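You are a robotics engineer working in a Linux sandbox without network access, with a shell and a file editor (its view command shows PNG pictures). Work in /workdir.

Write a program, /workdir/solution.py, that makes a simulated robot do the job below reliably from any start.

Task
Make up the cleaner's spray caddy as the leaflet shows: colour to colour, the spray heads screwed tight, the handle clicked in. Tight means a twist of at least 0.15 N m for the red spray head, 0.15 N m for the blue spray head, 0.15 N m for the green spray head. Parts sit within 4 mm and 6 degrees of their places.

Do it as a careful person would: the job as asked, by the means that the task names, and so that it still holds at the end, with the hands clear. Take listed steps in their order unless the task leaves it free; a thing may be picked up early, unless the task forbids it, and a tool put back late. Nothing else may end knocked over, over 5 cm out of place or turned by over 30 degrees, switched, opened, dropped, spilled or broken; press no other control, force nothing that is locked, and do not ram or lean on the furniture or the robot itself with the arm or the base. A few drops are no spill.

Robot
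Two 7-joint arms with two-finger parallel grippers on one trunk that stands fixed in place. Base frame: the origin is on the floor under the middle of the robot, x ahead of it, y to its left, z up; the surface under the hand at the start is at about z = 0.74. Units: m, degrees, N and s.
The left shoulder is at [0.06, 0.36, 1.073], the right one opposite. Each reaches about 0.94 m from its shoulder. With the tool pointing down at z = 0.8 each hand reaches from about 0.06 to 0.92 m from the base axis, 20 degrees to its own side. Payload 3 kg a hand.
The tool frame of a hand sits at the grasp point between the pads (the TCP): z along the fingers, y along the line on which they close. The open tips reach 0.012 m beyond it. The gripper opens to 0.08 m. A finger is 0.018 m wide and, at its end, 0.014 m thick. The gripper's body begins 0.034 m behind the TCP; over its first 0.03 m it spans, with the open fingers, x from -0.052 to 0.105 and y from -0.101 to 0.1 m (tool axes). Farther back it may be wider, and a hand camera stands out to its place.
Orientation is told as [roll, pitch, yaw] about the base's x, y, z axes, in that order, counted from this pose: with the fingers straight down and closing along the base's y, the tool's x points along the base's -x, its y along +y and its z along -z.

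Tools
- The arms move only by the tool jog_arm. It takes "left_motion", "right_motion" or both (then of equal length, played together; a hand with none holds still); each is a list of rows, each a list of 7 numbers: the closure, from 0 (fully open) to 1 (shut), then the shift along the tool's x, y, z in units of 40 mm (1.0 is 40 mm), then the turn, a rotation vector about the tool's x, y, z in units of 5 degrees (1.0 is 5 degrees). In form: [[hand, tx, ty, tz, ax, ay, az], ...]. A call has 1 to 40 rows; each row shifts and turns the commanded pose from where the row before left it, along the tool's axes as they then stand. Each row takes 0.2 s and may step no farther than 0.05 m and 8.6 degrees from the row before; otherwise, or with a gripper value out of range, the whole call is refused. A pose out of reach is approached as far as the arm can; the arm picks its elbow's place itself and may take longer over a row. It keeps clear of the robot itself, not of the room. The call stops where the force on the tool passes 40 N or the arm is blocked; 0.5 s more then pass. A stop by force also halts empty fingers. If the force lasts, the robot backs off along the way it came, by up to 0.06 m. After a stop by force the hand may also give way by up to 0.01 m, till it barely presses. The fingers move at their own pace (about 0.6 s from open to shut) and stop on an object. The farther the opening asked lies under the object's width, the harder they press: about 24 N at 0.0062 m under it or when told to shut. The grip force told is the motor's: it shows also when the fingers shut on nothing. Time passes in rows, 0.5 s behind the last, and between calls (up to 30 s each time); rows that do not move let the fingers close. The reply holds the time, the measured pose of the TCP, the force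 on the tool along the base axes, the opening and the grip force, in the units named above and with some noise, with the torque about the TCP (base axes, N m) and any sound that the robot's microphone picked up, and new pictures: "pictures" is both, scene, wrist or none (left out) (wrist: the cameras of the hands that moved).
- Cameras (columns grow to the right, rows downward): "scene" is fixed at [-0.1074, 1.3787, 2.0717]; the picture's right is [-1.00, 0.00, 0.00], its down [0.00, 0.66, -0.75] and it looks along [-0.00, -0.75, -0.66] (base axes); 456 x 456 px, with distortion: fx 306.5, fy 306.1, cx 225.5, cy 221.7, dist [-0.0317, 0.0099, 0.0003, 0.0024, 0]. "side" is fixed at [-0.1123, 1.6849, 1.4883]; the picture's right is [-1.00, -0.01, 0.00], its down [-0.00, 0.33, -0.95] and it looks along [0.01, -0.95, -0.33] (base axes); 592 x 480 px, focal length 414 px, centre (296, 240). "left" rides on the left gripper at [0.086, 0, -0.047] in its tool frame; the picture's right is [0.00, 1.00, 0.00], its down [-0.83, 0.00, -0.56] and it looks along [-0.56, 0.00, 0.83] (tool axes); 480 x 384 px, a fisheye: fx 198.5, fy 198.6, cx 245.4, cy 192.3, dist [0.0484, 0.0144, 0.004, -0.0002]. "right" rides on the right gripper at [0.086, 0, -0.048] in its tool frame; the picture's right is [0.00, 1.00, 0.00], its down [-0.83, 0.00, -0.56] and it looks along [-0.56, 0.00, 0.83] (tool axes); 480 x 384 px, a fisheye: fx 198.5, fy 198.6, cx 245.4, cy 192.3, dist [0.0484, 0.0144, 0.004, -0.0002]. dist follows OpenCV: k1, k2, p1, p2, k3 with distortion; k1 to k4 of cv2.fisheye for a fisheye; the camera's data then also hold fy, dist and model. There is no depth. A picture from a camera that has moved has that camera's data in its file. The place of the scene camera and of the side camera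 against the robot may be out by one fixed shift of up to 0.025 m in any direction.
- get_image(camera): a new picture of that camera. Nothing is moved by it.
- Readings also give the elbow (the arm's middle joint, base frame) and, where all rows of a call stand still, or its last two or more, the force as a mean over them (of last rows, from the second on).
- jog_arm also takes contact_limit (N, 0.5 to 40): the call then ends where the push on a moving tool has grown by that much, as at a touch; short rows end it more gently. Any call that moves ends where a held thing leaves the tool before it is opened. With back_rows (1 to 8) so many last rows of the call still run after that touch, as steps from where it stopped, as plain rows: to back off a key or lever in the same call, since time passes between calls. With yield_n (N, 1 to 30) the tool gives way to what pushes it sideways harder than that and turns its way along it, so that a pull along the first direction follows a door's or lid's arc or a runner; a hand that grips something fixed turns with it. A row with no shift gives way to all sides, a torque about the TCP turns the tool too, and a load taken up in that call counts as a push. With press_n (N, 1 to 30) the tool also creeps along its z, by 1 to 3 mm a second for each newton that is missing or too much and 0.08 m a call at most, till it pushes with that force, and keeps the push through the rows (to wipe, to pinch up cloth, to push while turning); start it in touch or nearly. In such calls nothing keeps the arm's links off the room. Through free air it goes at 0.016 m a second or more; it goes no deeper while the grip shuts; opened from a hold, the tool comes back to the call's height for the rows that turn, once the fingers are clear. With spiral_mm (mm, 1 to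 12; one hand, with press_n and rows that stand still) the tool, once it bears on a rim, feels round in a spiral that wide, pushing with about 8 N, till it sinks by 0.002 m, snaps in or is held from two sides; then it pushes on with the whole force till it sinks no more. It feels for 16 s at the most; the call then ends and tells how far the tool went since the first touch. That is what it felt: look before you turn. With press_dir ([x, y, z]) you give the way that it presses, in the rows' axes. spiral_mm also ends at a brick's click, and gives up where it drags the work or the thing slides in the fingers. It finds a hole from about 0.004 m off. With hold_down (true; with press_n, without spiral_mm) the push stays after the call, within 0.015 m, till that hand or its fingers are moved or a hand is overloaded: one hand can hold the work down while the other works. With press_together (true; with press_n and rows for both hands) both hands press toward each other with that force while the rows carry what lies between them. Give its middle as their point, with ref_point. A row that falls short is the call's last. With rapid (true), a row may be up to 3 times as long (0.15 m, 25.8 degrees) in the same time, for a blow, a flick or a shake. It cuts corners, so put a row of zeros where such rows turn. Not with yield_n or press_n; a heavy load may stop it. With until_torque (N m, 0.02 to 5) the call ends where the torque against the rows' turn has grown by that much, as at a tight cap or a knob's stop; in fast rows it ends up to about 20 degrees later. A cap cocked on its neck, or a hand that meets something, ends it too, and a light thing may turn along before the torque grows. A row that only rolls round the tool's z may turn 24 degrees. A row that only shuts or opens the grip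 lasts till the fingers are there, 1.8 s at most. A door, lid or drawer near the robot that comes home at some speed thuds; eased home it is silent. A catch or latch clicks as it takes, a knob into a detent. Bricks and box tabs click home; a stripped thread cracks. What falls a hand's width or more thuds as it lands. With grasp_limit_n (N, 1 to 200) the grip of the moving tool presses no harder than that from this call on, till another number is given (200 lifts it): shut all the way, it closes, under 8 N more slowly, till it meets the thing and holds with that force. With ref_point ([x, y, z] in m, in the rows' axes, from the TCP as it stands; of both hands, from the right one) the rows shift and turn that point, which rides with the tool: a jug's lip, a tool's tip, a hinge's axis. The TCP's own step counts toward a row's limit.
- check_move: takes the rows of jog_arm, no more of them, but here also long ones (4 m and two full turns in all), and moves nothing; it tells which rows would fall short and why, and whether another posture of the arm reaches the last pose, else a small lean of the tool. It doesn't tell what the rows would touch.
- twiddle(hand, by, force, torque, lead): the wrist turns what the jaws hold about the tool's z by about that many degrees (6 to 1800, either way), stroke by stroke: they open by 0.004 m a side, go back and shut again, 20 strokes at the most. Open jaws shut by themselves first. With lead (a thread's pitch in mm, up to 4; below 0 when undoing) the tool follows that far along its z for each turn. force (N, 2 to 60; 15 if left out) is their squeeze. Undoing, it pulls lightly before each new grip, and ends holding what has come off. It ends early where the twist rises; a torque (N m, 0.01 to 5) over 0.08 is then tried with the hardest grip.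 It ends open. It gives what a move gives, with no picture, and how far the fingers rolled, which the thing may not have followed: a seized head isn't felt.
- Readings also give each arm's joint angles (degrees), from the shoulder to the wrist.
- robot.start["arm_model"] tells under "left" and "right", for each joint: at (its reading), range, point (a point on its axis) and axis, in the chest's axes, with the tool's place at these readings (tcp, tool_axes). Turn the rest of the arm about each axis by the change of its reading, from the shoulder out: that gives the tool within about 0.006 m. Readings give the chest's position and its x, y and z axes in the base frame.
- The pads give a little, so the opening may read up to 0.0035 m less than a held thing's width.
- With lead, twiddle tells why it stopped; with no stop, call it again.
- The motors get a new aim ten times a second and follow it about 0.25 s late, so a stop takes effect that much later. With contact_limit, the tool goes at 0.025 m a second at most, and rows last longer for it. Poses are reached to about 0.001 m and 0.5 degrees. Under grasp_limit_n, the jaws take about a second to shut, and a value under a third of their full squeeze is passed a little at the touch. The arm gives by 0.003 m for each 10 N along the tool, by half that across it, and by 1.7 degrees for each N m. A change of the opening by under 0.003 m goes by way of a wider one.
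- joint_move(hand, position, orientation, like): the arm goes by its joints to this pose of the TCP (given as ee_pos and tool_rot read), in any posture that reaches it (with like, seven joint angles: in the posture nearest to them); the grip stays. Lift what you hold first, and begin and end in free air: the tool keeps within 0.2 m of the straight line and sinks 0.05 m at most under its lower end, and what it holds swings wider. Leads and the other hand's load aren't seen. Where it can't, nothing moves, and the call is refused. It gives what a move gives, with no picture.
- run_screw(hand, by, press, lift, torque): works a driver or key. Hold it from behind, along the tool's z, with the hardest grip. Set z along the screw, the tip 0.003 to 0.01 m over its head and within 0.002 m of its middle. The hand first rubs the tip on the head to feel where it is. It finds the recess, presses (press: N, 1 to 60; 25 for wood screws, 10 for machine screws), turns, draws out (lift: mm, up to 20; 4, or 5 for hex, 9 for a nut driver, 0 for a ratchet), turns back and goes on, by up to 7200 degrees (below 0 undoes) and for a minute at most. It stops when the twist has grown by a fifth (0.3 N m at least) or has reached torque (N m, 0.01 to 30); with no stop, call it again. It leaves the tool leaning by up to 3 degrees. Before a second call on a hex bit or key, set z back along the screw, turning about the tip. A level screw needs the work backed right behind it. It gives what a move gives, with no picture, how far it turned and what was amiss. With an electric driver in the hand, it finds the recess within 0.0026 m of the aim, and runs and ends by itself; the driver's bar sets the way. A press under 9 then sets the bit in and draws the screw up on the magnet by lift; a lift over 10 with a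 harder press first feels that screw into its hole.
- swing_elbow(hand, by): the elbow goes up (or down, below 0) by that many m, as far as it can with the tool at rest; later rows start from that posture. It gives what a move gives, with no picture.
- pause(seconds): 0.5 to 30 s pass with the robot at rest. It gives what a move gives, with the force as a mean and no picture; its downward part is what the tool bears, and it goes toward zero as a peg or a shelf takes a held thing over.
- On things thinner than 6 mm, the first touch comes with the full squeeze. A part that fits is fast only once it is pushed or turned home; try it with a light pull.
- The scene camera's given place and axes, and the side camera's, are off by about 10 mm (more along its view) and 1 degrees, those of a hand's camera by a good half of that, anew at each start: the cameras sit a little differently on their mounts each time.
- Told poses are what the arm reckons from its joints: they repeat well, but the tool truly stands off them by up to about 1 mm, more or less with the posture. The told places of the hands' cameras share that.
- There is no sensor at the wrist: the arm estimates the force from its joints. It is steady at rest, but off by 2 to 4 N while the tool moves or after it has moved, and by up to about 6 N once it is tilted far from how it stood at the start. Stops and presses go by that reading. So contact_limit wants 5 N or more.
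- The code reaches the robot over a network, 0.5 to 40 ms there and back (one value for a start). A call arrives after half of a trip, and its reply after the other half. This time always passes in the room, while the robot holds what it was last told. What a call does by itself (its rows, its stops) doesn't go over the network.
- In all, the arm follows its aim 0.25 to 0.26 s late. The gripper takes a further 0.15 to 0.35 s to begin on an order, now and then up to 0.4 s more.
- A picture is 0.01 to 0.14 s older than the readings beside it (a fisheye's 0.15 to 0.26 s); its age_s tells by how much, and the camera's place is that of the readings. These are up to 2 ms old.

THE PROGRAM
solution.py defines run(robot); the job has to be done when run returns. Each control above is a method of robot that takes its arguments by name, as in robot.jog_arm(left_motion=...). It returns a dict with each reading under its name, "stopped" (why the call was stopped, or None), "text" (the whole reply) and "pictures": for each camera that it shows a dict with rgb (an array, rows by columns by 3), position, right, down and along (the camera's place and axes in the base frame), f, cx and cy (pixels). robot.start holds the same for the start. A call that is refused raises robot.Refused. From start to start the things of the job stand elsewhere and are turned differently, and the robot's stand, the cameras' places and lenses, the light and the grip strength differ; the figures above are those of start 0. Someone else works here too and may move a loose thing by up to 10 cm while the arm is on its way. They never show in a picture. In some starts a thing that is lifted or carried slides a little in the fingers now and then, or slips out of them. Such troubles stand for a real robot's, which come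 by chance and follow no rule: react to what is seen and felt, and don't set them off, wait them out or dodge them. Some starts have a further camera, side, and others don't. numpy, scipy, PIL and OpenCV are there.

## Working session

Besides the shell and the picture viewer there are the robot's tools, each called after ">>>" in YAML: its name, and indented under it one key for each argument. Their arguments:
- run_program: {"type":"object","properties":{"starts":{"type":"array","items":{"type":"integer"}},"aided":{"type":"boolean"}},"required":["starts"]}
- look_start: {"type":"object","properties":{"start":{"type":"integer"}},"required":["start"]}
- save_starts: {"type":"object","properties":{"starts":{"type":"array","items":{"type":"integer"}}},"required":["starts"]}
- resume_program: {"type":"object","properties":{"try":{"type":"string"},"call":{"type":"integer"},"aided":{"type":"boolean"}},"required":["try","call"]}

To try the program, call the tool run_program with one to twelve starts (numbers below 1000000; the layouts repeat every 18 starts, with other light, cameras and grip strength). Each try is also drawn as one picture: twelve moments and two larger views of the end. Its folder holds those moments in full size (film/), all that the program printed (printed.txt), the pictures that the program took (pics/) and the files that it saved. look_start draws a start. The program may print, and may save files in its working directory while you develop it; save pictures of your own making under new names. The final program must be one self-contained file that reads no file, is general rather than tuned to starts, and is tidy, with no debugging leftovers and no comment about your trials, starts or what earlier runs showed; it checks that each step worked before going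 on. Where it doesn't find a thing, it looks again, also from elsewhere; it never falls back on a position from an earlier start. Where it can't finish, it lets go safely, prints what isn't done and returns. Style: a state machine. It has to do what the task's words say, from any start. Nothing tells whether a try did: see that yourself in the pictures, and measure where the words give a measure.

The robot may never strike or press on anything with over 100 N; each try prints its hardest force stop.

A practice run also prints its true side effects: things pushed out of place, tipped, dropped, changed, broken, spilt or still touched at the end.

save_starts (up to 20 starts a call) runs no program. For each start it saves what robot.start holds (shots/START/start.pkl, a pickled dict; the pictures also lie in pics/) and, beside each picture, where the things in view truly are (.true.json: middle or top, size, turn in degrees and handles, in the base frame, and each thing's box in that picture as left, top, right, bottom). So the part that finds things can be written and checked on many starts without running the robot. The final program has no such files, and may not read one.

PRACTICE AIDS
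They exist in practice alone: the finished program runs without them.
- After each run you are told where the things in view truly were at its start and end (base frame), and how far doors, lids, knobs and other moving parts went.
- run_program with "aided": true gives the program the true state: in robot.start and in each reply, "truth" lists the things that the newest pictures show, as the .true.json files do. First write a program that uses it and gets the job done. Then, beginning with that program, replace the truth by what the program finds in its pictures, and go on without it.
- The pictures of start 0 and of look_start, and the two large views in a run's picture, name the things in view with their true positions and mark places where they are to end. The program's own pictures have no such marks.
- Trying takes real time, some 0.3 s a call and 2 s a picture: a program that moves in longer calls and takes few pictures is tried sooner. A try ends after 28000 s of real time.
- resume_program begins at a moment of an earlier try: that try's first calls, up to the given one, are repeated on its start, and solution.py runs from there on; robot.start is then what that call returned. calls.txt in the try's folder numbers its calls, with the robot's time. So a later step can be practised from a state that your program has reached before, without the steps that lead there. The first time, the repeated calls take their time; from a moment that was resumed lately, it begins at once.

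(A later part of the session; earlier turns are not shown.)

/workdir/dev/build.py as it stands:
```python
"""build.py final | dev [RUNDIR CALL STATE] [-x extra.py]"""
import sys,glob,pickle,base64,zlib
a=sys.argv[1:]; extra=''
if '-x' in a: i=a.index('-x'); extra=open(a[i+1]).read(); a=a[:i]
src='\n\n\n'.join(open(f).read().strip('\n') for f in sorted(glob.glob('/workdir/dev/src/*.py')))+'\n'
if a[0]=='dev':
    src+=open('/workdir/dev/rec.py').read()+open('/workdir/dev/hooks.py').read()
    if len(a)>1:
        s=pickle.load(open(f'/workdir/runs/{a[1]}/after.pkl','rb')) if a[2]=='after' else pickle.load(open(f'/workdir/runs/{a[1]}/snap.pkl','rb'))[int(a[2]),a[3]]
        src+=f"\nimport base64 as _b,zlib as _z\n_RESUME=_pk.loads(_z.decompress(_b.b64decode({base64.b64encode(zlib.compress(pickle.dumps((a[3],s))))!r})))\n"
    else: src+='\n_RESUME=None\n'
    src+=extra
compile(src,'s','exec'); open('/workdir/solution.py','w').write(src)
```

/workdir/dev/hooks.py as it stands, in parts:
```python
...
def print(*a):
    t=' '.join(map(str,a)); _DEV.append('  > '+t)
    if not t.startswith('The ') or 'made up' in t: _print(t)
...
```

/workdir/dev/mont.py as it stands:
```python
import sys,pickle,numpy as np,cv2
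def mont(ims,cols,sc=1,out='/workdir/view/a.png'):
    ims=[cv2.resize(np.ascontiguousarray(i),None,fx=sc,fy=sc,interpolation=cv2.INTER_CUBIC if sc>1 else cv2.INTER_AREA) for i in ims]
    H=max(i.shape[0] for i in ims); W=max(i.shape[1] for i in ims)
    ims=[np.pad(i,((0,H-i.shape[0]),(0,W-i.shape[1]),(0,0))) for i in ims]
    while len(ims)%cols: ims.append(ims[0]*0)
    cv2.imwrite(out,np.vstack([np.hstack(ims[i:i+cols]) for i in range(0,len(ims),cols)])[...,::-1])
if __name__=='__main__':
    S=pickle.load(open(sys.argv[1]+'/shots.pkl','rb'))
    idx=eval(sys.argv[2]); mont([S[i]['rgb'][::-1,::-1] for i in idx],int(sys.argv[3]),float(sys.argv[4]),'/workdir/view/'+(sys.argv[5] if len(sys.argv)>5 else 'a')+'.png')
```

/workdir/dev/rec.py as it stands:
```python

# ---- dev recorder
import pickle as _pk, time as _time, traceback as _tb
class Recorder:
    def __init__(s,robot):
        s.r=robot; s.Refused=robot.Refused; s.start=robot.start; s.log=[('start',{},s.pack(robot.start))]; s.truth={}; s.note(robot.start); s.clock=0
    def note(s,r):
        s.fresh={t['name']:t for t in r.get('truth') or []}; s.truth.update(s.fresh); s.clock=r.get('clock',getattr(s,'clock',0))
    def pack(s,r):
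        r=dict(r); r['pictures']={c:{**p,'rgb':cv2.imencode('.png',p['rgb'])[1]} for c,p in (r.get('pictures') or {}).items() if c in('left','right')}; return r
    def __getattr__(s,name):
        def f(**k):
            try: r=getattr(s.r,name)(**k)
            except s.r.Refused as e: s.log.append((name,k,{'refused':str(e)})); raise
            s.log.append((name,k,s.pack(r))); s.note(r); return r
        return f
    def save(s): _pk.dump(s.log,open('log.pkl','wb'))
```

>>> run_program:
  starts: [100,101,102,103,104,105,106,107,108,109,110,111]

```text
start 100: the program ran to its end; ended at 1037 s after 526 calls; force stops 0; side effects: none; picture: runs/032_start100/film.png
truly, at the start (base frame, m): spray caddy middle [0.625, -0.024, 0.761], turned 177.0 degrees; red label bottle middle [0.686, 0.119, 0.806], turned 46.0 degrees; red refill middle [0.723, -0.175, 0.803], turned -90.0 degrees; blue label bottle middle [0.85, 0.437, 0.806], turned 4.0 degrees; blue refill middle [0.593, -0.175, 0.803], turned -90.0 degrees; green label bottle middle [0.519, 0.26, 0.806], turned -131.0 degrees; green refill middle [0.658, -0.175, 0.803], turned -90.0 degrees; keyboard brush middle [0.788, -0.175, 0.81], turned -90.0 degrees; small yellow squeegee middle [0.8, -0.26, 0.801], turned 0.0 degrees; red spray head middle [0.514, 0.143, 0.769], turned -106.0 degrees; blue spray head middle [0.776, 0.215, 0.769], turned 45.0 degrees; green spray head middle [0.641, 0.411, 0.769], turned -49.0 degrees; black carrying handle middle [0.645, -0.26, 0.817], turned 0.0 degrees
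truly, at the end (base frame, m): spray caddy middle [0.625, -0.024, 0.761], turned 176.0 degrees; red label bottle middle [0.737, 0.01, 0.812], turned -95.0 degrees; red refill middle [0.738, 0.01, 0.837], turned 64.0 degrees; blue label bottle middle [0.628, 0.017, 0.812], turned -5.0 degrees; blue refill middle [0.627, 0.017, 0.837], turned 1.0 degrees; green label bottle middle [0.518, 0.025, 0.812], turned 175.0 degrees; green refill middle [0.517, 0.025, 0.837], turned 70.0 degrees; keyboard brush middle [0.731, -0.087, 0.811], turned 134.0 degrees; small yellow squeegee middle [0.521, -0.073, 0.802], turned -4.0 degrees; red spray head middle [0.738, 0.024, 0.894], turned 177.0 degrees; blue spray head middle [0.629, 0.031, 0.894], turned 175.0 degrees; green spray head middle [0.519, 0.038, 0.894], turned 175.0 degrees; black carrying handle middle [0.623, -0.047, 0.824], turned -4.0 degrees; white charger middle [0.64, 0.57, 0.775], turned 0.0 degrees; thumb nut middle [0.625, 0.49, 0.748], turned 90.0 degrees
The red bottle is in.
The blue bottle is in.
The green bottle is in.
The red refill is in.
The blue refill is in.
The green refill is in.
The red spray head is in.
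The red spray head is tight: 0.43 N m after 735 degrees.
The blue spray head is in.
The blue spray head is tight: 0.54 N m after 739 degrees.
The green spray head is in.
The green spray head is tight: 0.52 N m after 738 degrees.
The handle is in.
The handle has clicked in.
The squeegee is in.
The brush is in.
The caddy is made up.

start 101: the program ran to its end; ended at 1226 s after 587 calls; force stops 0; side effects: none; picture: runs/032_start101/film.png
truly, at the start (base frame, m): spray caddy middle [0.575, 0.04, 0.761], turned -165.0 degrees; red label bottle middle [0.813, 0.105, 0.806], turned 89.0 degrees; red refill middle [0.723, -0.225, 0.803], turned -90.0 degrees; blue label bottle middle [0.671, 0.233, 0.806], turned 17.0 degrees; blue refill middle [0.593, -0.225, 0.803], turned -90.0 degrees; green label bottle middle [0.475, 0.205, 0.806], turned 107.0 degrees; green refill middle [0.658, -0.225, 0.803], turned -90.0 degrees; keyboard brush middle [0.788, -0.225, 0.81], turned -90.0 degrees; small yellow squeegee middle [0.8, -0.31, 0.801], turned 0.0 degrees; red spray head middle [0.834, 0.389, 0.769], turned -71.0 degrees; blue spray head middle [0.79, 0.231, 0.755], turned 110.0 degrees; green spray head middle [0.934, 0.269, 0.769], turned -4.0 degrees; black carrying handle middle [0.645, -0.31, 0.817], turned 0.0 degrees; thumb nut middle [0.625, 0.44, 0.748], turned 90.0 degrees; white charger middle [0.64, 0.52, 0.775], turned 0.0 degrees; thumb nut middle [0.685, 0.44, 0.748], turned 90.0 degrees
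truly, at the end (base frame, m): spray caddy middle [0.575, 0.04, 0.761], turned -165.0 degrees; red label bottle middle [0.671, 0.108, 0.812], turned 104.0 degrees; red refill middle [0.671, 0.109, 0.837], turned -7.0 degrees; blue label bottle middle [0.565, 0.08, 0.812], turned 103.0 degrees; blue refill middle [0.565, 0.08, 0.837], turned -16.0 degrees; green label bottle middle [0.458, 0.052, 0.812], turned -167.0 degrees; green refill middle [0.459, 0.053, 0.837], turned -62.0 degrees; keyboard brush middle [0.696, 0.013, 0.811], turned 129.0 degrees; small yellow squeegee middle [0.493, -0.04, 0.802], turned 15.0 degrees; red spray head middle [0.667, 0.121, 0.894], turned -164.0 degrees; blue spray head middle [0.562, 0.093, 0.894], turned -167.0 degrees; green spray head middle [0.455, 0.065, 0.894], turned -167.0 degrees; black carrying handle middle [0.581, 0.018, 0.824], turned 15.0 degrees; white charger middle [0.64, 0.52, 0.775], turned 0.0 degrees; thumb nut middle [0.625, 0.44, 0.748], turned 90.0 degrees
The red bottle is in.
The blue bottle is in.
The green bottle is in.
The red refill is in.
The blue refill is in.
The green refill is in.
The red spray head is in.
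The red spray head is tight: 0.41 N m after 737 degrees.
SET_ASIDE: the blue spray head has slipped out of the fingers
The blue spray head is in.
The blue spray head is tight: 0.63 N m after 739 degrees.
The green spray head is in.
The green spray head is tight: 0.50 N m after 738 degrees.
The handle is in.
The handle has clicked in.
The squeegee is in.
The brush is in.
The caddy is made up.

start 102: the program ran to its end; ended at 1262 s after 616 calls; force stops 0; side effects: none; picture: runs/032_start102/film.png
truly, at the start (base frame, m): spray caddy middle [0.602, -0.111, 0.761], turned -4.0 degrees; red label bottle middle [0.446, 0.038, 0.806], turned -23.0 degrees; red refill middle [0.773, -0.275, 0.803], turned -90.0 degrees; blue label bottle middle [0.845, 0.163, 0.806], turned 156.0 degrees; blue refill middle [0.643, -0.275, 0.803], turned -90.0 degrees; green label bottle middle [0.695, 0.042, 0.806], turned -45.0 degrees; green refill middle [0.708, -0.275, 0.803], turned -90.0 degrees; keyboard brush middle [0.838, -0.275, 0.81], turned -90.0 degrees; small yellow squeegee middle [0.85, -0.36, 0.801], turned 0.0 degrees; red spray head middle [0.643, 0.173, 0.769], turned 123.0 degrees; blue spray head middle [0.745, 0.347, 0.755], turned -86.0 degrees; green spray head middle [0.895, 0.34, 0.755], turned 49.0 degrees; black carrying handle middle [0.695, -0.36, 0.817], turned 0.0 degrees; thumb nut middle [0.675, 0.39, 0.748], turned 90.0 degrees; thumb nut middle [0.733, 0.393, 0.748], turned 89.0 degrees; white charger middle [0.69, 0.47, 0.775], turned 0.0 degrees
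truly, at the end (base frame, m): spray caddy middle [0.602, -0.111, 0.761], turned -4.0 degrees; red label bottle middle [0.489, -0.144, 0.812], turned 174.0 degrees; red refill middle [0.49, -0.144, 0.837], turned -110.0 degrees; blue label bottle middle [0.599, -0.152, 0.812], turned 174.0 degrees; blue refill middle [0.599, -0.152, 0.837], turned 23.0 degrees; green label bottle middle [0.709, -0.161, 0.812], turned -6.0 degrees; green refill middle [0.709, -0.16, 0.837], turned 15.0 degrees; keyboard brush middle [0.497, -0.046, 0.811], turned -89.0 degrees; small yellow squeegee middle [0.707, -0.062, 0.802], turned 176.0 degrees; red spray head middle [0.488, -0.158, 0.894], turned -4.0 degrees; blue spray head middle [0.598, -0.166, 0.894], turned -6.0 degrees; green spray head middle [0.708, -0.174, 0.894], turned -4.0 degrees; black carrying handle middle [0.604, -0.088, 0.824], turned -4.0 degrees
The red bottle is in.
The blue bottle is in.
The green bottle is in.
The red refill is in.
The blue refill is in.
The green refill is in.
The red spray head is in.
The red spray head is tight: 0.40 N m after 735 degrees.
The blue spray head is in.
The blue spray head is tight: 0.61 N m after 739 degrees.
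The green spray head is in.
The green spray head is tight: 0.56 N m after 736 degrees.
The handle is in.
The handle has clicked in.
PUT_IN: the squeegee cannot be put in as it is held now
The squeegee is in.
The brush is in.
The caddy is made up.

start 103: the program ran to its end; ended at 935 s after 460 calls; force stops 0; side effects: none; picture: runs/032_start103/film.png
truly, at the start (base frame, m): spray caddy middle [0.613, -0.14, 0.761], turned -93.0 degrees; red label bottle middle [0.762, -0.189, 0.806], turned 135.0 degrees; red refill middle [0.672, -0.375, 0.803], turned -90.0 degrees; blue label bottle middle [0.442, -0.022, 0.806], turned 147.0 degrees; blue refill middle [0.542, -0.375, 0.803], turned -90.0 degrees; green label bottle middle [0.476, -0.127, 0.806], turned -147.0 degrees; green refill middle [0.608, -0.375, 0.803], turned -90.0 degrees; keyboard brush middle [0.737, -0.375, 0.81], turned -90.0 degrees; small yellow squeegee middle [0.75, -0.46, 0.801], turned 0.0 degrees; red spray head middle [0.432, 0.211, 0.769], turned 63.0 degrees; blue spray head middle [0.797, 0.203, 0.769], turned 69.0 degrees; green spray head middle [0.41, 0.09, 0.769], turned -25.0 degrees; black carrying handle middle [0.595, -0.46, 0.817], turned 0.0 degrees; thumb nut middle [0.575, 0.29, 0.748], turned 90.0 degrees; thumb nut middle [0.635, 0.29, 0.748], turned 90.0 degrees; white charger middle [0.59, 0.37, 0.775], turned 0.0 degrees
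truly, at the end (base frame, m): spray caddy middle [0.613, -0.14, 0.761], turned -93.0 degrees; red label bottle middle [0.578, -0.028, 0.812], turned 86.0 degrees; red refill middle [0.577, -0.028, 0.837], turned 133.0 degrees; blue label bottle middle [0.572, -0.138, 0.812], turned -94.0 degrees; green label bottle middle [0.567, -0.248, 0.812], turned 176.0 degrees; green refill middle [0.567, -0.248, 0.837], turned -69.0 degrees; keyboard brush middle [0.676, -0.033, 0.811], turned 15.0 degrees; small yellow squeegee middle [0.666, -0.243, 0.802], turned 87.0 degrees; red spray head middle [0.564, -0.027, 0.894], turned -94.0 degrees; blue spray head middle [0.559, -0.137, 0.894], turned -94.0 degrees; green spray head middle [0.553, -0.247, 0.894], turned -95.0 degrees; black carrying handle middle [0.636, -0.141, 0.824], turned 88.0 degrees; white charger middle [0.59, 0.37, 0.775], turned 0.0 degrees; socket trough middle [0.58, 0.62, 0.766], turned -90.0 degrees
The red bottle is in.
The blue bottle is in.
The green bottle is in.
The red refill is in.
The blue refill is in.
The green refill is in.
The red spray head is in.
The red spray head is tight: 0.67 N m after 738 degrees.
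The blue spray head is in.
The blue spray head is tight: 0.47 N m after 737 degrees.
The green spray head is in.
The green spray head is tight: 0.60 N m after 738 degrees.
The handle is in.
The handle has clicked in.
The squeegee is in.
The brush is in.
The caddy is made up.

start 104: the program ran to its end; ended at 1041 s after 517 calls; force stops 0; side effects: none; picture: runs/032_start104/film.png
truly, at the start (base frame, m): spray caddy middle [0.62, -0.093, 0.761], turned -180.0 degrees; red label bottle middle [0.431, 0.208, 0.806], turned 135.0 degrees; red refill middle [0.723, -0.225, 0.803], turned -90.0 degrees; blue label bottle middle [0.795, 0.213, 0.806], turned -25.0 degrees; blue refill middle [0.593, -0.225, 0.803], turned -90.0 degrees; green label bottle middle [0.639, 0.171, 0.806], turned 18.0 degrees; green refill middle [0.658, -0.225, 0.803], turned -90.0 degrees; keyboard brush middle [0.788, -0.225, 0.81], turned -90.0 degrees; small yellow squeegee middle [0.8, -0.31, 0.801], turned 0.0 degrees; red spray head middle [0.774, 0.393, 0.755], turned 99.0 degrees; blue spray head middle [0.74, 0.066, 0.769], turned 134.0 degrees; green spray head middle [0.867, 0.384, 0.769], turned -81.0 degrees; black carrying handle middle [0.645, -0.31, 0.817], turned 0.0 degrees; thumb nut middle [0.625, 0.44, 0.748], turned 90.0 degrees; thumb nut middle [0.685, 0.44, 0.748], turned 90.0 degrees; yellow network insert middle [0.746, 0.441, 0.755], turned -91.0 degrees
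truly, at the end (base frame, m): spray caddy middle [0.62, -0.093, 0.761], turned -180.0 degrees; red label bottle middle [0.729, -0.052, 0.812], turned 180.0 degrees; red refill middle [0.729, -0.052, 0.837], turned -4.0 degrees; blue label bottle middle [0.62, -0.052, 0.812], turned -1.0 degrees; blue refill middle [0.619, -0.052, 0.837], turned 67.0 degrees; green label bottle middle [0.51, -0.052, 0.812], turned 88.0 degrees; green refill middle [0.509, -0.051, 0.837], turned -138.0 degrees; keyboard brush middle [0.73, -0.15, 0.811], turned 80.0 degrees; small yellow squeegee middle [0.52, -0.151, 0.802], turned 0.0 degrees; red spray head middle [0.729, -0.038, 0.894], turned -179.0 degrees; blue spray head middle [0.62, -0.038, 0.894], turned 179.0 degrees; green spray head middle [0.51, -0.038, 0.894], turned -180.0 degrees; black carrying handle middle [0.62, -0.116, 0.824], turned 0.0 degrees; white charger middle [0.64, 0.52, 0.775], turned 0.0 degrees; thumb nut middle [0.625, 0.44, 0.748], turned 90.0 degrees
The red bottle is in.
The blue bottle is in.
The green bottle is in.
The red refill is in.
The blue refill is in.
The green refill is in.
The red spray head is in.
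The red spray head is tight: 0.53 N m after 737 degrees.
The blue spray head is in.
The blue spray head is tight: 0.60 N m after 738 degrees.
The green spray head is in.
The green spray head is tight: 0.49 N m after 736 degrees.
The handle is in.
The handle has clicked in.
The squeegee is in.
The brush is in.
The caddy is made up.

start 105: the program ran to its end; ended at 1023 s after 509 calls; force stops 0; side effects: none; picture: runs/032_start105/film.png
truly, at the start (base frame, m): spray caddy middle [0.796, -0.107, 0.761], turned 104.0 degrees; red label bottle middle [0.613, 0.132, 0.806], turned -152.0 degrees; red refill middle [0.772, -0.325, 0.803], turned -90.0 degrees; blue label bottle middle [0.792, 0.143, 0.806], turned -111.0 degrees; blue refill middle [0.642, -0.325, 0.803], turned -90.0 degrees; green label bottle middle [0.571, -0.012, 0.806], turned 156.0 degrees; green refill middle [0.708, -0.325, 0.803], turned -90.0 degrees; keyboard brush middle [0.838, -0.325, 0.81], turned -90.0 degrees; small yellow squeegee middle [0.85, -0.41, 0.801], turned 0.0 degrees; red spray head middle [0.578, 0.219, 0.769], turned 106.0 degrees; blue spray head middle [0.791, 0.283, 0.769], turned -89.0 degrees; green spray head middle [0.923, 0.158, 0.769], turned 86.0 degrees; black carrying handle middle [0.695, -0.41, 0.817], turned 0.0 degrees; thumb nut middle [0.675, 0.34, 0.748], turned 90.0 degrees
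truly, at the end (base frame, m): spray caddy middle [0.705, -0.066, 0.761], turned 105.0 degrees; red label bottle middle [0.773, -0.163, 0.812], turned -167.0 degrees; red refill middle [0.773, -0.163, 0.837], turned -56.0 degrees; blue label bottle middle [0.745, -0.056, 0.812], turned -77.0 degrees; blue refill middle [0.744, -0.056, 0.837], turned -11.0 degrees; green label bottle middle [0.717, 0.05, 0.812], turned -77.0 degrees; green refill middle [0.718, 0.05, 0.837], turned -26.0 degrees; keyboard brush middle [0.678, -0.187, 0.811], turned 21.0 degrees; small yellow squeegee middle [0.625, 0.016, 0.802], turned -76.0 degrees; red spray head middle [0.786, -0.159, 0.894], turned 106.0 degrees; blue spray head middle [0.758, -0.052, 0.894], turned 106.0 degrees; green spray head middle [0.731, 0.054, 0.894], turned 106.0 degrees; black carrying handle middle [0.683, -0.072, 0.824], turned 105.0 degrees
The red bottle is in.
The blue bottle is in.
The green bottle is in.
The red refill is in.
The blue refill is in.
The green refill is in.
The red spray head is in.
The red spray head is tight: 0.53 N m after 734 degrees.
The blue spray head is in.
The blue spray head is tight: 0.36 N m after 735 degrees.
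The green spray head is in.
The green spray head is tight: 0.44 N m after 735 degrees.
The handle is in.
The handle has clicked in.
The squeegee is in.
The brush is in.
The caddy is made up.

start 106: the program ran to its end; ended at 1006 s after 503 calls; force stops 0; side effects: none; picture: runs/032_start106/film.png
truly, at the start (base frame, m): spray caddy middle [0.515, -0.061, 0.761], turned 168.0 degrees; red label bottle middle [0.603, 0.22, 0.806], turned 173.0 degrees; red refill middle [0.723, -0.225, 0.803], turned -90.0 degrees; blue label bottle middle [0.854, 0.342, 0.806], turned -56.0 degrees; blue refill middle [0.593, -0.225, 0.803], turned -90.0 degrees; green label bottle middle [0.6, 0.131, 0.806], turned 79.0 degrees; green refill middle [0.658, -0.225, 0.803], turned -90.0 degrees; keyboard brush middle [0.788, -0.225, 0.81], turned -90.0 degrees; small yellow squeegee middle [0.8, -0.31, 0.801], turned 0.0 degrees; red spray head middle [0.525, 0.369, 0.769], turned 110.0 degrees; blue spray head middle [0.785, 0.044, 0.769], turned 69.0 degrees; green spray head middle [0.727, 0.37, 0.769], turned -99.0 degrees; black carrying handle middle [0.645, -0.31, 0.817], turned 0.0 degrees; thumb nut middle [0.625, 0.44, 0.748], turned 90.0 degrees; thumb nut middle [0.685, 0.44, 0.748], turned 90.0 degrees; yellow network insert middle [0.745, 0.44, 0.755], turned -90.0 degrees
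truly, at the end (base frame, m): spray caddy middle [0.515, -0.061, 0.761], turned 168.0 degrees; red label bottle middle [0.631, -0.044, 0.812], turned 166.0 degrees; red refill middle [0.631, -0.044, 0.837], turned -43.0 degrees; blue label bottle middle [0.523, -0.021, 0.812], turned -104.0 degrees; blue refill middle [0.524, -0.021, 0.837], turned 40.0 degrees; green label bottle middle [0.416, 0.002, 0.812], turned 166.0 degrees; green refill middle [0.417, 0.002, 0.837], turned -118.0 degrees; keyboard brush middle [0.61, -0.14, 0.811], turned 116.0 degrees; small yellow squeegee middle [0.406, -0.095, 0.802], turned -12.0 degrees; red spray head middle [0.634, -0.031, 0.894], turned 167.0 degrees; blue spray head middle [0.526, -0.007, 0.894], turned 169.0 degrees; green spray head middle [0.419, 0.016, 0.894], turned 168.0 degrees; black carrying handle middle [0.51, -0.083, 0.824], turned -12.0 degrees; white charger middle [0.64, 0.52, 0.775], turned 0.0 degrees; thumb nut middle [0.625, 0.44, 0.748], turned 90.0 degrees
The red bottle is in.
The blue bottle is in.
The green bottle is in.
The red refill is in.
The blue refill is in.
The green refill is in.
The red spray head is in.
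The red spray head is tight: 0.64 N m after 738 degrees.
The blue spray head is in.
The blue spray head is tight: 0.32 N m after 736 degrees.
The green spray head is in.
The green spray head is tight: 0.51 N m after 736 degrees.
The handle is in.
The handle has clicked in.
The squeegee is in.
The brush is in.
The caddy is made up.

start 107: the program ran to its end; ended at 978 s after 492 calls; force stops 0; side effects: none; picture: runs/032_start107/film.png
truly, at the start (base frame, m): spray caddy middle [0.653, -0.031, 0.761], turned -83.0 degrees; red label bottle middle [0.49, 0.072, 0.806], turned 144.0 degrees; red refill middle [0.723, -0.225, 0.803], turned -90.0 degrees; blue label bottle middle [0.781, 0.222, 0.806], turned -97.0 degrees; blue refill middle [0.593, -0.225, 0.803], turned -90.0 degrees; green label bottle middle [0.544, 0.209, 0.806], turned -12.0 degrees; green refill middle [0.658, -0.225, 0.803], turned -90.0 degrees; keyboard brush middle [0.788, -0.225, 0.81], turned -90.0 degrees; small yellow squeegee middle [0.8, -0.31, 0.801], turned 0.0 degrees; red spray head middle [0.699, 0.382, 0.769], turned 66.0 degrees; blue spray head middle [0.648, 0.197, 0.769], turned -126.0 degrees; green spray head middle [0.787, -0.018, 0.769], turned 175.0 degrees; black carrying handle middle [0.645, -0.31, 0.817], turned 0.0 degrees; thumb nut middle [0.625, 0.44, 0.748], turned 90.0 degrees; thumb nut middle [0.685, 0.44, 0.748], turned 90.0 degrees; yellow network insert middle [0.745, 0.44, 0.755], turned -90.0 degrees
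truly, at the end (base frame, m): spray caddy middle [0.653, -0.031, 0.761], turned -83.0 degrees; red label bottle middle [0.599, 0.074, 0.812], turned -175.0 degrees; red refill middle [0.599, 0.074, 0.837], turned -146.0 degrees; blue label bottle middle [0.612, -0.036, 0.812], turned -175.0 degrees; blue refill middle [0.611, -0.036, 0.837], turned -159.0 degrees; green label bottle middle [0.625, -0.145, 0.812], turned -85.0 degrees; green refill middle [0.625, -0.145, 0.837], turned -33.0 degrees; keyboard brush middle [0.697, 0.085, 0.811], turned -42.0 degrees; small yellow squeegee middle [0.722, -0.123, 0.802], turned 97.0 degrees; red spray head middle [0.586, 0.072, 0.894], turned -83.0 degrees; blue spray head middle [0.599, -0.037, 0.894], turned -83.0 degrees; green spray head middle [0.611, -0.146, 0.894], turned -83.0 degrees; black carrying handle middle [0.676, -0.028, 0.824], turned 97.0 degrees; white charger middle [0.64, 0.52, 0.775], turned 0.0 degrees; thumb nut middle [0.625, 0.44, 0.748], turned 90.0 degrees
The red bottle is in.
The blue bottle is in.
The green bottle is in.
The red refill is in.
The blue refill is in.
The green refill is in.
The red spray head is in.
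The red spray head is tight: 0.46 N m after 736 degrees.
The blue spray head is in.
The blue spray head is tight: 0.50 N m after 736 degrees.
The green spray head is in.
The green spray head is tight: 0.46 N m after 737 degrees.
The handle is in.
The handle has clicked in.
The squeegee is in.
The brush is in.
The caddy is made up.

start 108: the program ran to its end; ended at 1061 s after 531 calls; force stops 0; side effects: none; picture: runs/032_start108/film.png
truly, at the start (base frame, m): spray caddy middle [0.602, -0.114, 0.761], turned 166.0 degrees; red label bottle middle [0.651, 0.175, 0.806], turned -76.0 degrees; red refill middle [0.723, -0.275, 0.803], turned -90.0 degrees; blue label bottle middle [0.732, 0.082, 0.806], turned -176.0 degrees; blue refill middle [0.593, -0.275, 0.803], turned -90.0 degrees; green label bottle middle [0.473, 0.135, 0.806], turned 98.0 degrees; green refill middle [0.658, -0.275, 0.803], turned -90.0 degrees; keyboard brush middle [0.788, -0.275, 0.81], turned -90.0 degrees; small yellow squeegee middle [0.8, -0.36, 0.801], turned 0.0 degrees; red spray head middle [0.82, 0.185, 0.769], turned 79.0 degrees; blue spray head middle [0.754, 0.335, 0.769], turned 66.0 degrees; green spray head middle [0.816, 0.05, 0.769], turned -101.0 degrees; black carrying handle middle [0.645, -0.36, 0.817], turned 0.0 degrees; thumb nut middle [0.625, 0.39, 0.748], turned 90.0 degrees; thumb nut middle [0.685, 0.39, 0.748], turned 90.0 degrees; yellow network insert middle [0.745, 0.39, 0.755], turned -90.0 degrees
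truly, at the end (base frame, m): spray caddy middle [0.603, -0.114, 0.761], turned 166.0 degrees; red label bottle middle [0.719, -0.101, 0.812], turned -106.0 degrees; red refill middle [0.719, -0.1, 0.837], turned -41.0 degrees; blue label bottle middle [0.612, -0.074, 0.812], turned -106.0 degrees; blue refill middle [0.613, -0.074, 0.837], turned 66.0 degrees; green label bottle middle [0.506, -0.047, 0.812], turned 164.0 degrees; green refill middle [0.506, -0.047, 0.837], turned 72.0 degrees; keyboard brush middle [0.695, -0.196, 0.811], turned 76.0 degrees; small yellow squeegee middle [0.491, -0.145, 0.802], turned -14.0 degrees; red spray head middle [0.722, -0.087, 0.894], turned 166.0 degrees; blue spray head middle [0.616, -0.061, 0.894], turned 166.0 degrees; green spray head middle [0.509, -0.034, 0.894], turned 165.0 degrees; black carrying handle middle [0.597, -0.136, 0.824], turned -14.0 degrees; white charger middle [0.64, 0.47, 0.775], turned 0.0 degrees
The red bottle is in.
The blue bottle is in.
The green bottle is in.
The red refill is in.
The blue refill is in.
The green refill is in.
The red spray head is in.
The red spray head is tight: 0.45 N m after 735 degrees.
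The blue spray head is in.
The blue spray head is tight: 0.41 N m after 735 degrees.
The green spray head is in.
The green spray head is tight: 0.50 N m after 737 degrees.
The handle is in.
The handle has clicked in.
The squeegee is in.
The brush is in.
The caddy is made up.

start 109: the program ran to its end; ended at 989 s after 491 calls; force stops 0; side effects: none; picture: runs/032_start109/film.png
truly, at the start (base frame, m): spray caddy middle [0.536, 0.05, 0.761], turned 47.0 degrees; red label bottle middle [0.657, 0.281, 0.806], turned 75.0 degrees; red refill middle [0.723, -0.175, 0.803], turned -90.0 degrees; blue label bottle middle [0.769, 0.207, 0.806], turned -170.0 degrees; blue refill middle [0.593, -0.175, 0.803], turned -90.0 degrees; green label bottle middle [0.523, 0.369, 0.806], turned 27.0 degrees; green refill middle [0.658, -0.175, 0.803], turned -90.0 degrees; keyboard brush middle [0.788, -0.175, 0.81], turned -90.0 degrees; small yellow squeegee middle [0.8, -0.26, 0.801], turned 0.0 degrees; red spray head middle [0.674, 0.423, 0.769], turned 70.0 degrees; blue spray head middle [0.797, 0.437, 0.769], turned -91.0 degrees; green spray head middle [0.791, 0.088, 0.769], turned -8.0 degrees; black carrying handle middle [0.645, -0.26, 0.817], turned 0.0 degrees; thumb nut middle [0.625, 0.49, 0.748], turned 90.0 degrees; thumb nut middle [0.685, 0.49, 0.748], turned 90.0 degrees; white charger middle [0.64, 0.57, 0.775], turned 0.0 degrees
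truly, at the end (base frame, m): spray caddy middle [0.536, 0.05, 0.761], turned 47.0 degrees; red label bottle middle [0.49, -0.058, 0.812], turned -45.0 degrees; red refill middle [0.49, -0.058, 0.837], turned -166.0 degrees; blue label bottle middle [0.566, 0.022, 0.812], turned -135.0 degrees; blue refill middle [0.565, 0.023, 0.837], turned -35.0 degrees; green label bottle middle [0.641, 0.102, 0.812], turned -135.0 degrees; green refill middle [0.641, 0.102, 0.837], turned 156.0 degrees; keyboard brush middle [0.419, 0.009, 0.811], turned 18.0 degrees; small yellow squeegee middle [0.562, 0.162, 0.802], turned -134.0 degrees; red spray head middle [0.5, -0.068, 0.894], turned 46.0 degrees; blue spray head middle [0.576, 0.012, 0.894], turned 46.0 degrees; green spray head middle [0.651, 0.093, 0.894], turned 49.0 degrees; black carrying handle middle [0.519, 0.066, 0.824], turned 47.0 degrees; white charger middle [0.64, 0.57, 0.775], turned 0.0 degrees; thumb nut middle [0.625, 0.49, 0.748], turned 90.0 degrees
The red bottle is in.
The blue bottle is in.
The green bottle is in.
The red refill is in.
The blue refill is in.
The green refill is in.
The red spray head is in.
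The red spray head is tight: 0.54 N m after 738 degrees.
The blue spray head is in.
The blue spray head is tight: 0.74 N m after 738 degrees.
The green spray head is in.
The green spray head is tight: 0.33 N m after 735 degrees.
The handle is in.
The handle has clicked in.
The squeegee is in.
The brush is in.
The caddy is made up.

start 110: the program ran to its end; ended at 1180 s after 580 calls; force stops 0; side effects: none; picture: runs/032_start110/film.png
truly, at the start (base frame, m): spray caddy middle [0.545, 0.039, 0.761], turned -163.0 degrees; red label bottle middle [0.656, 0.216, 0.806], turned -18.0 degrees; red refill middle [0.673, -0.175, 0.803], turned -90.0 degrees; blue label bottle middle [0.753, 0.248, 0.806], turned -46.0 degrees; blue refill middle [0.543, -0.175, 0.803], turned -90.0 degrees; green label bottle middle [0.425, 0.218, 0.806], turned -56.0 degrees; green refill middle [0.608, -0.175, 0.803], turned -90.0 degrees; keyboard brush middle [0.738, -0.175, 0.81], turned -90.0 degrees; small yellow squeegee middle [0.75, -0.26, 0.801], turned 0.0 degrees; red spray head middle [0.909, 0.305, 0.769], turned -85.0 degrees; blue spray head middle [0.697, 0.291, 0.755], turned 140.0 degrees; green spray head middle [0.528, 0.256, 0.769], turned 104.0 degrees; black carrying handle middle [0.595, -0.26, 0.817], turned 0.0 degrees; thumb nut middle [0.575, 0.49, 0.748], turned 90.0 degrees; thumb nut middle [0.635, 0.49, 0.748], turned 90.0 degrees; white charger middle [0.59, 0.57, 0.775], turned 0.0 degrees
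truly, at the end (base frame, m): spray caddy middle [0.546, 0.039, 0.761], turned -163.0 degrees; red label bottle middle [0.639, 0.111, 0.812], turned -75.0 degrees; red refill middle [0.639, 0.11, 0.837], turned 28.0 degrees; blue label bottle middle [0.534, 0.078, 0.812], turned 15.0 degrees; blue refill middle [0.534, 0.078, 0.837], turned 152.0 degrees; green label bottle middle [0.428, 0.046, 0.812], turned 105.0 degrees; green refill middle [0.428, 0.047, 0.837], turned 111.0 degrees; keyboard brush middle [0.668, 0.017, 0.811], turned 102.0 degrees; small yellow squeegee middle [0.466, -0.045, 0.802], turned 17.0 degrees; red spray head middle [0.635, 0.124, 0.894], turned -165.0 degrees; blue spray head middle [0.53, 0.092, 0.894], turned -163.0 degrees; green spray head middle [0.424, 0.06, 0.894], turned -163.0 degrees; black carrying handle middle [0.552, 0.017, 0.824], turned 17.0 degrees; white charger middle [0.59, 0.57, 0.775], turned 0.0 degrees; thumb nut middle [0.575, 0.49, 0.748], turned 90.0 degrees; black charger middle [0.665, 0.57, 0.78], turned 0.0 degrees
The red bottle is in.
The blue bottle is in.
The green bottle is in.
The red refill is in.
The blue refill is in.
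The green refill is in.
PICK: the right arm did not get there: it was held back
The red spray head is in.
The red spray head is tight: 0.53 N m after 740 degrees.
The blue spray head is in.
The blue spray head is tight: 0.56 N m after 737 degrees.
The green spray head is in.
The green spray head is tight: 0.38 N m after 736 degrees.
The handle is in.
The handle has clicked in.
The squeegee is in.
The brush is in.
The caddy is made up.

start 111: the program ran to its end; ended at 1061 s after 523 calls; force stops 0; side effects: none; picture: runs/032_start111/film.png
truly, at the start (base frame, m): spray caddy middle [0.684, -0.02, 0.761], turned -91.0 degrees; red label bottle middle [0.603, 0.207, 0.806], turned -165.0 degrees; red refill middle [0.723, -0.225, 0.803], turned -90.0 degrees; blue label bottle middle [0.814, 0.025, 0.806], turned 102.0 degrees; blue refill middle [0.593, -0.225, 0.803], turned -90.0 degrees; green label bottle middle [0.482, 0.062, 0.806], turned -19.0 degrees; green refill middle [0.658, -0.225, 0.803], turned -90.0 degrees; keyboard brush middle [0.788, -0.225, 0.81], turned -90.0 degrees; small yellow squeegee middle [0.8, -0.31, 0.801], turned 0.0 degrees; red spray head middle [0.501, 0.33, 0.769], turned 163.0 degrees; blue spray head middle [0.513, 0.225, 0.769], turned 7.0 degrees; green spray head middle [0.723, 0.203, 0.769], turned 81.0 degrees; black carrying handle middle [0.645, -0.31, 0.817], turned 0.0 degrees; thumb nut middle [0.625, 0.44, 0.748], turned 90.0 degrees; thumb nut middle [0.685, 0.44, 0.748], turned 90.0 degrees
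truly, at the end (base frame, m): spray caddy middle [0.684, -0.02, 0.761], turned -91.0 degrees; red label bottle middle [0.645, 0.091, 0.812], turned -3.0 degrees; red refill middle [0.645, 0.091, 0.837], turned 136.0 degrees; blue label bottle middle [0.643, -0.019, 0.812], turned 177.0 degrees; blue refill middle [0.642, -0.02, 0.837], turned 145.0 degrees; green label bottle middle [0.641, -0.129, 0.812], turned -93.0 degrees; green refill middle [0.64, -0.129, 0.837], turned -11.0 degrees; keyboard brush middle [0.744, 0.089, 0.811], turned -71.0 degrees; small yellow squeegee middle [0.739, -0.122, 0.802], turned 89.0 degrees; red spray head middle [0.631, 0.091, 0.894], turned -92.0 degrees; blue spray head middle [0.629, -0.018, 0.894], turned -93.0 degrees; green spray head middle [0.627, -0.129, 0.894], turned -91.0 degrees; black carrying handle middle [0.707, -0.02, 0.824], turned 89.0 degrees; white charger middle [0.64, 0.52, 0.775], turned 0.0 degrees; thumb nut middle [0.625, 0.44, 0.748], turned 90.0 degrees
The red bottle is in.
The blue bottle is in.
The green bottle is in.
The red refill is in.
The blue refill is in.
The green refill is in.
The red spray head is in.
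The red spray head is tight: 0.36 N m after 736 degrees.
The blue spray head is in.
The blue spray head is tight: 0.57 N m after 738 degrees.
The green spray head is in.
The green spray head is tight: 0.39 N m after 737 degrees.
The handle is in.
The handle has clicked in.
PICK: the squeegee has slipped out of the fingers
The squeegee is in.
The brush is in.
The caddy is made up.
```

```bash
cd /workdir/dev; cp ../solution.py /tmp/solution032.py; grep -n "joint_move" -B3 -A2 ../runs/032_start110/calls.txt | cut -c1-220; sed -n 186,200p ../runs/032_start110/calls.txt | cut -c1-200
```

```text
186 384.6 s check_move
187 386.1 s jog_arm
188 390.7 s jog_arm
189 390.7 s get_image
190 394.7 s jog_arm
191 394.7 s get_image
192 395.6 s jog_arm
193 398.3 s jog_arm
194 400.0 s jog_arm
195 401.1 s jog_arm
196 407.9 s jog_arm
197 408.0 s get_image
198 409.8 s jog_arm
199 411.4 s jog_arm
200 412.9 s jog_arm
```

View /workdir/runs/032_start111/film.png

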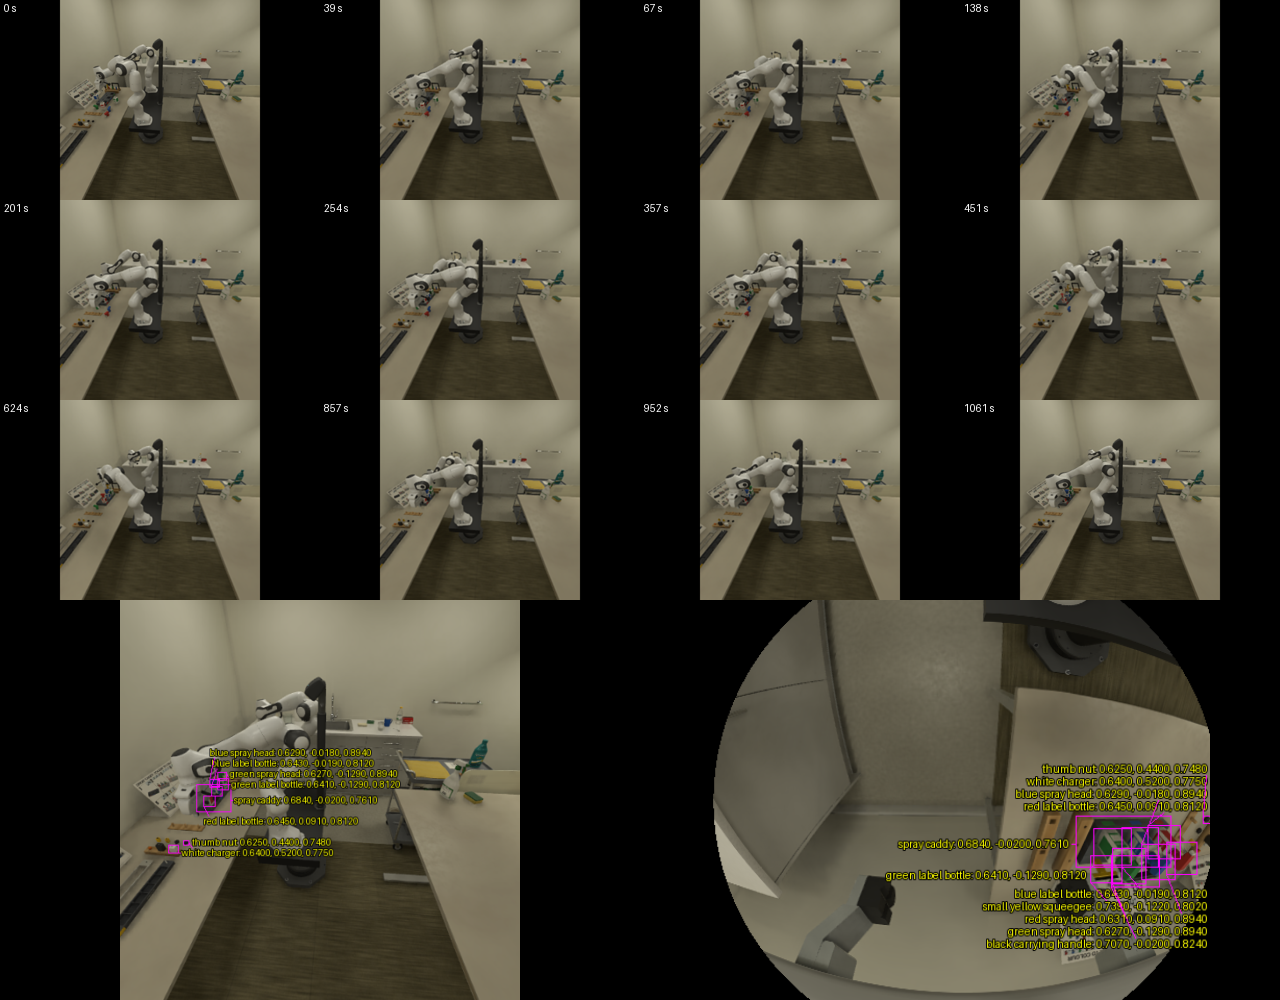

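```bash
cd /workdir/dev; ls ../runs/032_start111/pics | tail -6; ls ../runs/032_start111/pics | head -4; cat ../runs/032_start111/pics/*000*scene*.json 2>/dev/null | head -c 500; cat > v.py <<'E'
import cv2,glob
from mont import mont
ims=[cv2.resize(cv2.imread(sorted(glob.glob('/workdir/runs/032_start111/film/*'))[-1])[...,::-1][60:360,20:320],(576,576),interpolation=cv2.INTER_CUBIC)]
ims.append(cv2.resize(cv2.imread(sorted(glob.glob('/workdir/runs/032_start111/film/*'))[0])[...,::-1][60:360,20:320],(576,576),interpolation=cv2.INTER_CUBIC))
mont(ims,2)
E
python3 v.py
```

```text
569_right.json
569_right.png
571_right.json
571_right.png
573_right.json
573_right.png
000_left.json
000_left.png
000_right.json
000_right.png
{"position": [-0.2333, 1.2289, 1.7126], "right": [-0.998, -0.0625, 0.0], "down": [-0.0355, 0.5669, -0.823], "along": [0.0514, -0.8214, -0.5681], "f": 238.8, "cx": 225.5, "cy": 221.7, "fy": 238.5, "dist": [-0.0317, 0.0099, 0.0003, 0.0024, 0], "model": "radial", "age_s": 0.079}
```

View /workdir/view/a.png

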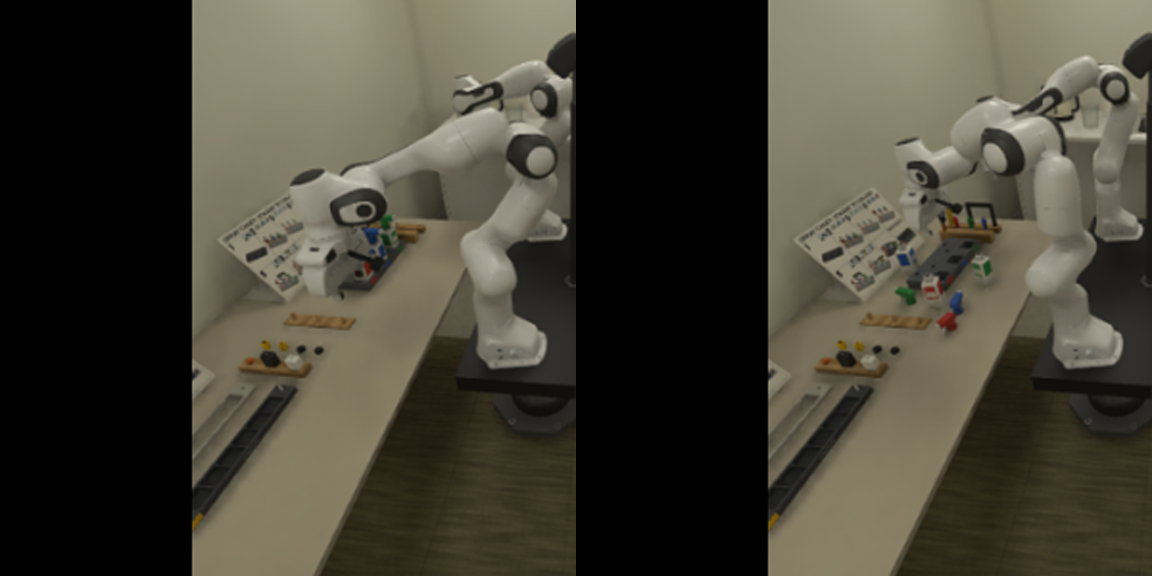

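```bash
cd /workdir/dev; awk 'NR>=168 && NR<=192 {printf "%s:%s:%s ", $1,$2,$4}' ../runs/032_start110/calls.txt; echo; awk '{print $4}' ../runs/032_start110/calls.txt | sort | uniq -c; grep -n check_move ../runs/032_start110/calls.txt | awk '{printf "%s ", $1}'; echo; grep -c joint_move ../runs/032_start*/calls.txt | tr '\n' ' '
```

```text
168:339.3:jog_arm 169:341.9:jog_arm 170:343.4:jog_arm 171:345.7:jog_arm 172:352.2:jog_arm 173:352.2:get_image 174:354.4:jog_arm 175:354.4:get_image 176:355.6:jog_arm 177:364.1:jog_arm 178:368.7:jog_arm 179:370.0:jog_arm 180:371.9:jog_arm 181:371.9:get_image 182:375.7:jog_arm 183:375.7:get_image 184:384.6:jog_arm 185:384.6:check_move 186:384.6:check_move 187:386.1:jog_arm 188:390.7:jog_arm 189:390.7:get_image 190:394.7:jog_arm 191:394.7:get_image 192:395.6:jog_arm 
     32 check_move
    142 get_image
    398 jog_arm
      1 pause
      7 swing_elbow
44:44 45:45 67:67 68:68 89:89 90:90 112:112 113:113 136:136 137:137 160:160 161:161 185:185 186:186 203:203 204:204 255:255 256:256 333:333 334:334 349:349 350:350 365:365 366:366 432:432 433:433 496:496 497:497 524:524 525:525 547:547 548:548 
../runs/032_start100/calls.txt:0 ../runs/032_start101/calls.txt:0 ../runs/032_start102/calls.txt:0 ../runs/032_start103/calls.txt:0 ../runs/032_start104/calls.txt:0 ../runs/032_start105/calls.txt:0 ../runs/032_start106/calls.txt:0 ../runs/032_start107/calls.txt:0 ../runs/032_start108/calls.txt:0 ../runs/032_start109/calls.txt:0 ../runs/032_start110/calls.txt:0 ../runs/032_start111/calls.txt:0 
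```

```bash
cd /workdir/dev; awk 'NR>=200 && NR<=216 {printf "%s:%s:%s ", $1,$2,$4}' ../runs/032_start110/calls.txt; echo; awk 'NR>=250 && NR<=262 {printf "%s:%s:%s ", $1,$2,$4}' ../runs/032_start110/calls.txt
```

```text
200:412.9:jog_arm 201:414.8:jog_arm 202:418.9:jog_arm 203:418.9:check_move 204:418.9:check_move 205:420.6:jog_arm 206:422.1:swing_elbow 207:428.5:jog_arm 208:430.0:jog_arm 209:431.1:jog_arm 210:436.3:jog_arm 211:437.8:jog_arm 212:440.5:jog_arm 213:440.5:get_image 214:442.9:jog_arm 215:442.9:get_image 216:445.2:jog_arm 
250:499.8:get_image 251:503.1:jog_arm 252:503.1:get_image 253:506.5:jog_arm 254:506.5:get_image 255:526.6:check_move 256:526.6:check_move 257:528.1:jog_arm 258:531.5:jog_arm 259:531.5:get_image 260:535.2:jog_arm 261:535.2:get_image 262:536.9:jog_arm 
```

```bash
cd /workdir; cat > solution.py <<'E'
def run(robot):
    print("\n".join(l for l in robot.start["text"].split("\n") if not l.startswith(("left_f", "left_m", "left_g", "chest"))))
E
```

```text
(no output)
```

>>> resume_program:
  try: "032_start110"
  call: 207

```text
start 110: the program ran to its end; ended at 428 s after 0 calls; force stops 0; side effects: none; picture: runs/033_start110/film.png
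truly, at the start (base frame, m): spray caddy middle [0.545, 0.039, 0.761], turned -163.0 degrees; red label bottle middle [0.656, 0.216, 0.806], turned -18.0 degrees; red refill middle [0.673, -0.175, 0.803], turned -90.0 degrees; blue label bottle middle [0.753, 0.248, 0.806], turned -46.0 degrees; blue refill middle [0.543, -0.175, 0.803], turned -90.0 degrees; green label bottle middle [0.425, 0.218, 0.806], turned -56.0 degrees; green refill middle [0.608, -0.175, 0.803], turned -90.0 degrees; keyboard brush middle [0.738, -0.175, 0.81], turned -90.0 degrees; small yellow squeegee middle [0.75, -0.26, 0.801], turned 0.0 degrees; red spray head middle [0.909, 0.305, 0.769], turned -85.0 degrees; blue spray head middle [0.697, 0.291, 0.755], turned 140.0 degrees; green spray head middle [0.528, 0.256, 0.769], turned 104.0 degrees; black carrying handle middle [0.595, -0.26, 0.817], turned 0.0 degrees; thumb nut middle [0.575, 0.49, 0.748], turned 90.0 degrees; thumb nut middle [0.635, 0.49, 0.748], turned 90.0 degrees; white charger middle [0.59, 0.57, 0.775], turned 0.0 degrees
truly, at the end (base frame, m): spray caddy middle [0.545, 0.039, 0.761], turned -163.0 degrees; red label bottle middle [0.639, 0.111, 0.812], turned -73.0 degrees; red refill middle [0.64, 0.112, 0.837], turned 30.0 degrees; blue label bottle middle [0.533, 0.079, 0.812], turned 17.0 degrees; blue refill middle [0.534, 0.078, 0.837], turned 154.0 degrees; green label bottle middle [0.429, 0.046, 0.812], turned 107.0 degrees; green refill middle [0.428, 0.047, 0.837], turned 113.0 degrees; keyboard brush middle [0.738, -0.175, 0.81], turned -90.0 degrees; small yellow squeegee middle [0.75, -0.26, 0.801], turned 0.0 degrees; red spray head middle [0.44, 0.345, 0.769], turned -180.0 degrees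; blue spray head middle [0.697, 0.291, 0.755], turned 140.0 degrees; green spray head middle [0.528, 0.256, 0.769], turned 104.0 degrees; black carrying handle middle [0.595, -0.26, 0.817], turned 0.0 degrees; thumb nut middle [0.575, 0.49, 0.748], turned 90.0 degrees; thumb nut middle [0.635, 0.49, 0.748], turned 90.0 degrees; white charger middle [0.59, 0.57, 0.775], turned 0.0 degrees
clock: 428.5
left_ee_pos: [0.3596, 0.5205, 1.0993]
left_tool_rot: [0.2, -0.2, -0.3]
left_joint angles: [-43.4, -40.5, 13.3, 150.6, 9.1, 69.0, -36.7]
left_elbow: [-0.032, 0.2471, 1.3661]
right_ee_pos: [0.4577, 0.3133, 0.8593]
right_tool_rot: [0.1, 0.2, 179.1]
right_ft_force: [-1.5, 0.6, 1.4]
right_mean force: [-1.53, 0.83, 1.39]
right_moment: [-0.18, 0.03, 0.14]
right_gripper_width: 0.0596
right_grip_force: 0.2
right_joint angles: [49.0, 60.9, 18.8, 56.8, -18.3, 64.9, -112.7]
right_elbow: [0.2461, -0.1048, 1.159]
right joints allow a turn about the tool's z of: [250.0, -100.0]
```

```bash
cd /workdir; python3 dev/build.py final; md5sum solution.py
```

```text
0fa47e99df84a727be807c246ab01bb9  solution.py
```

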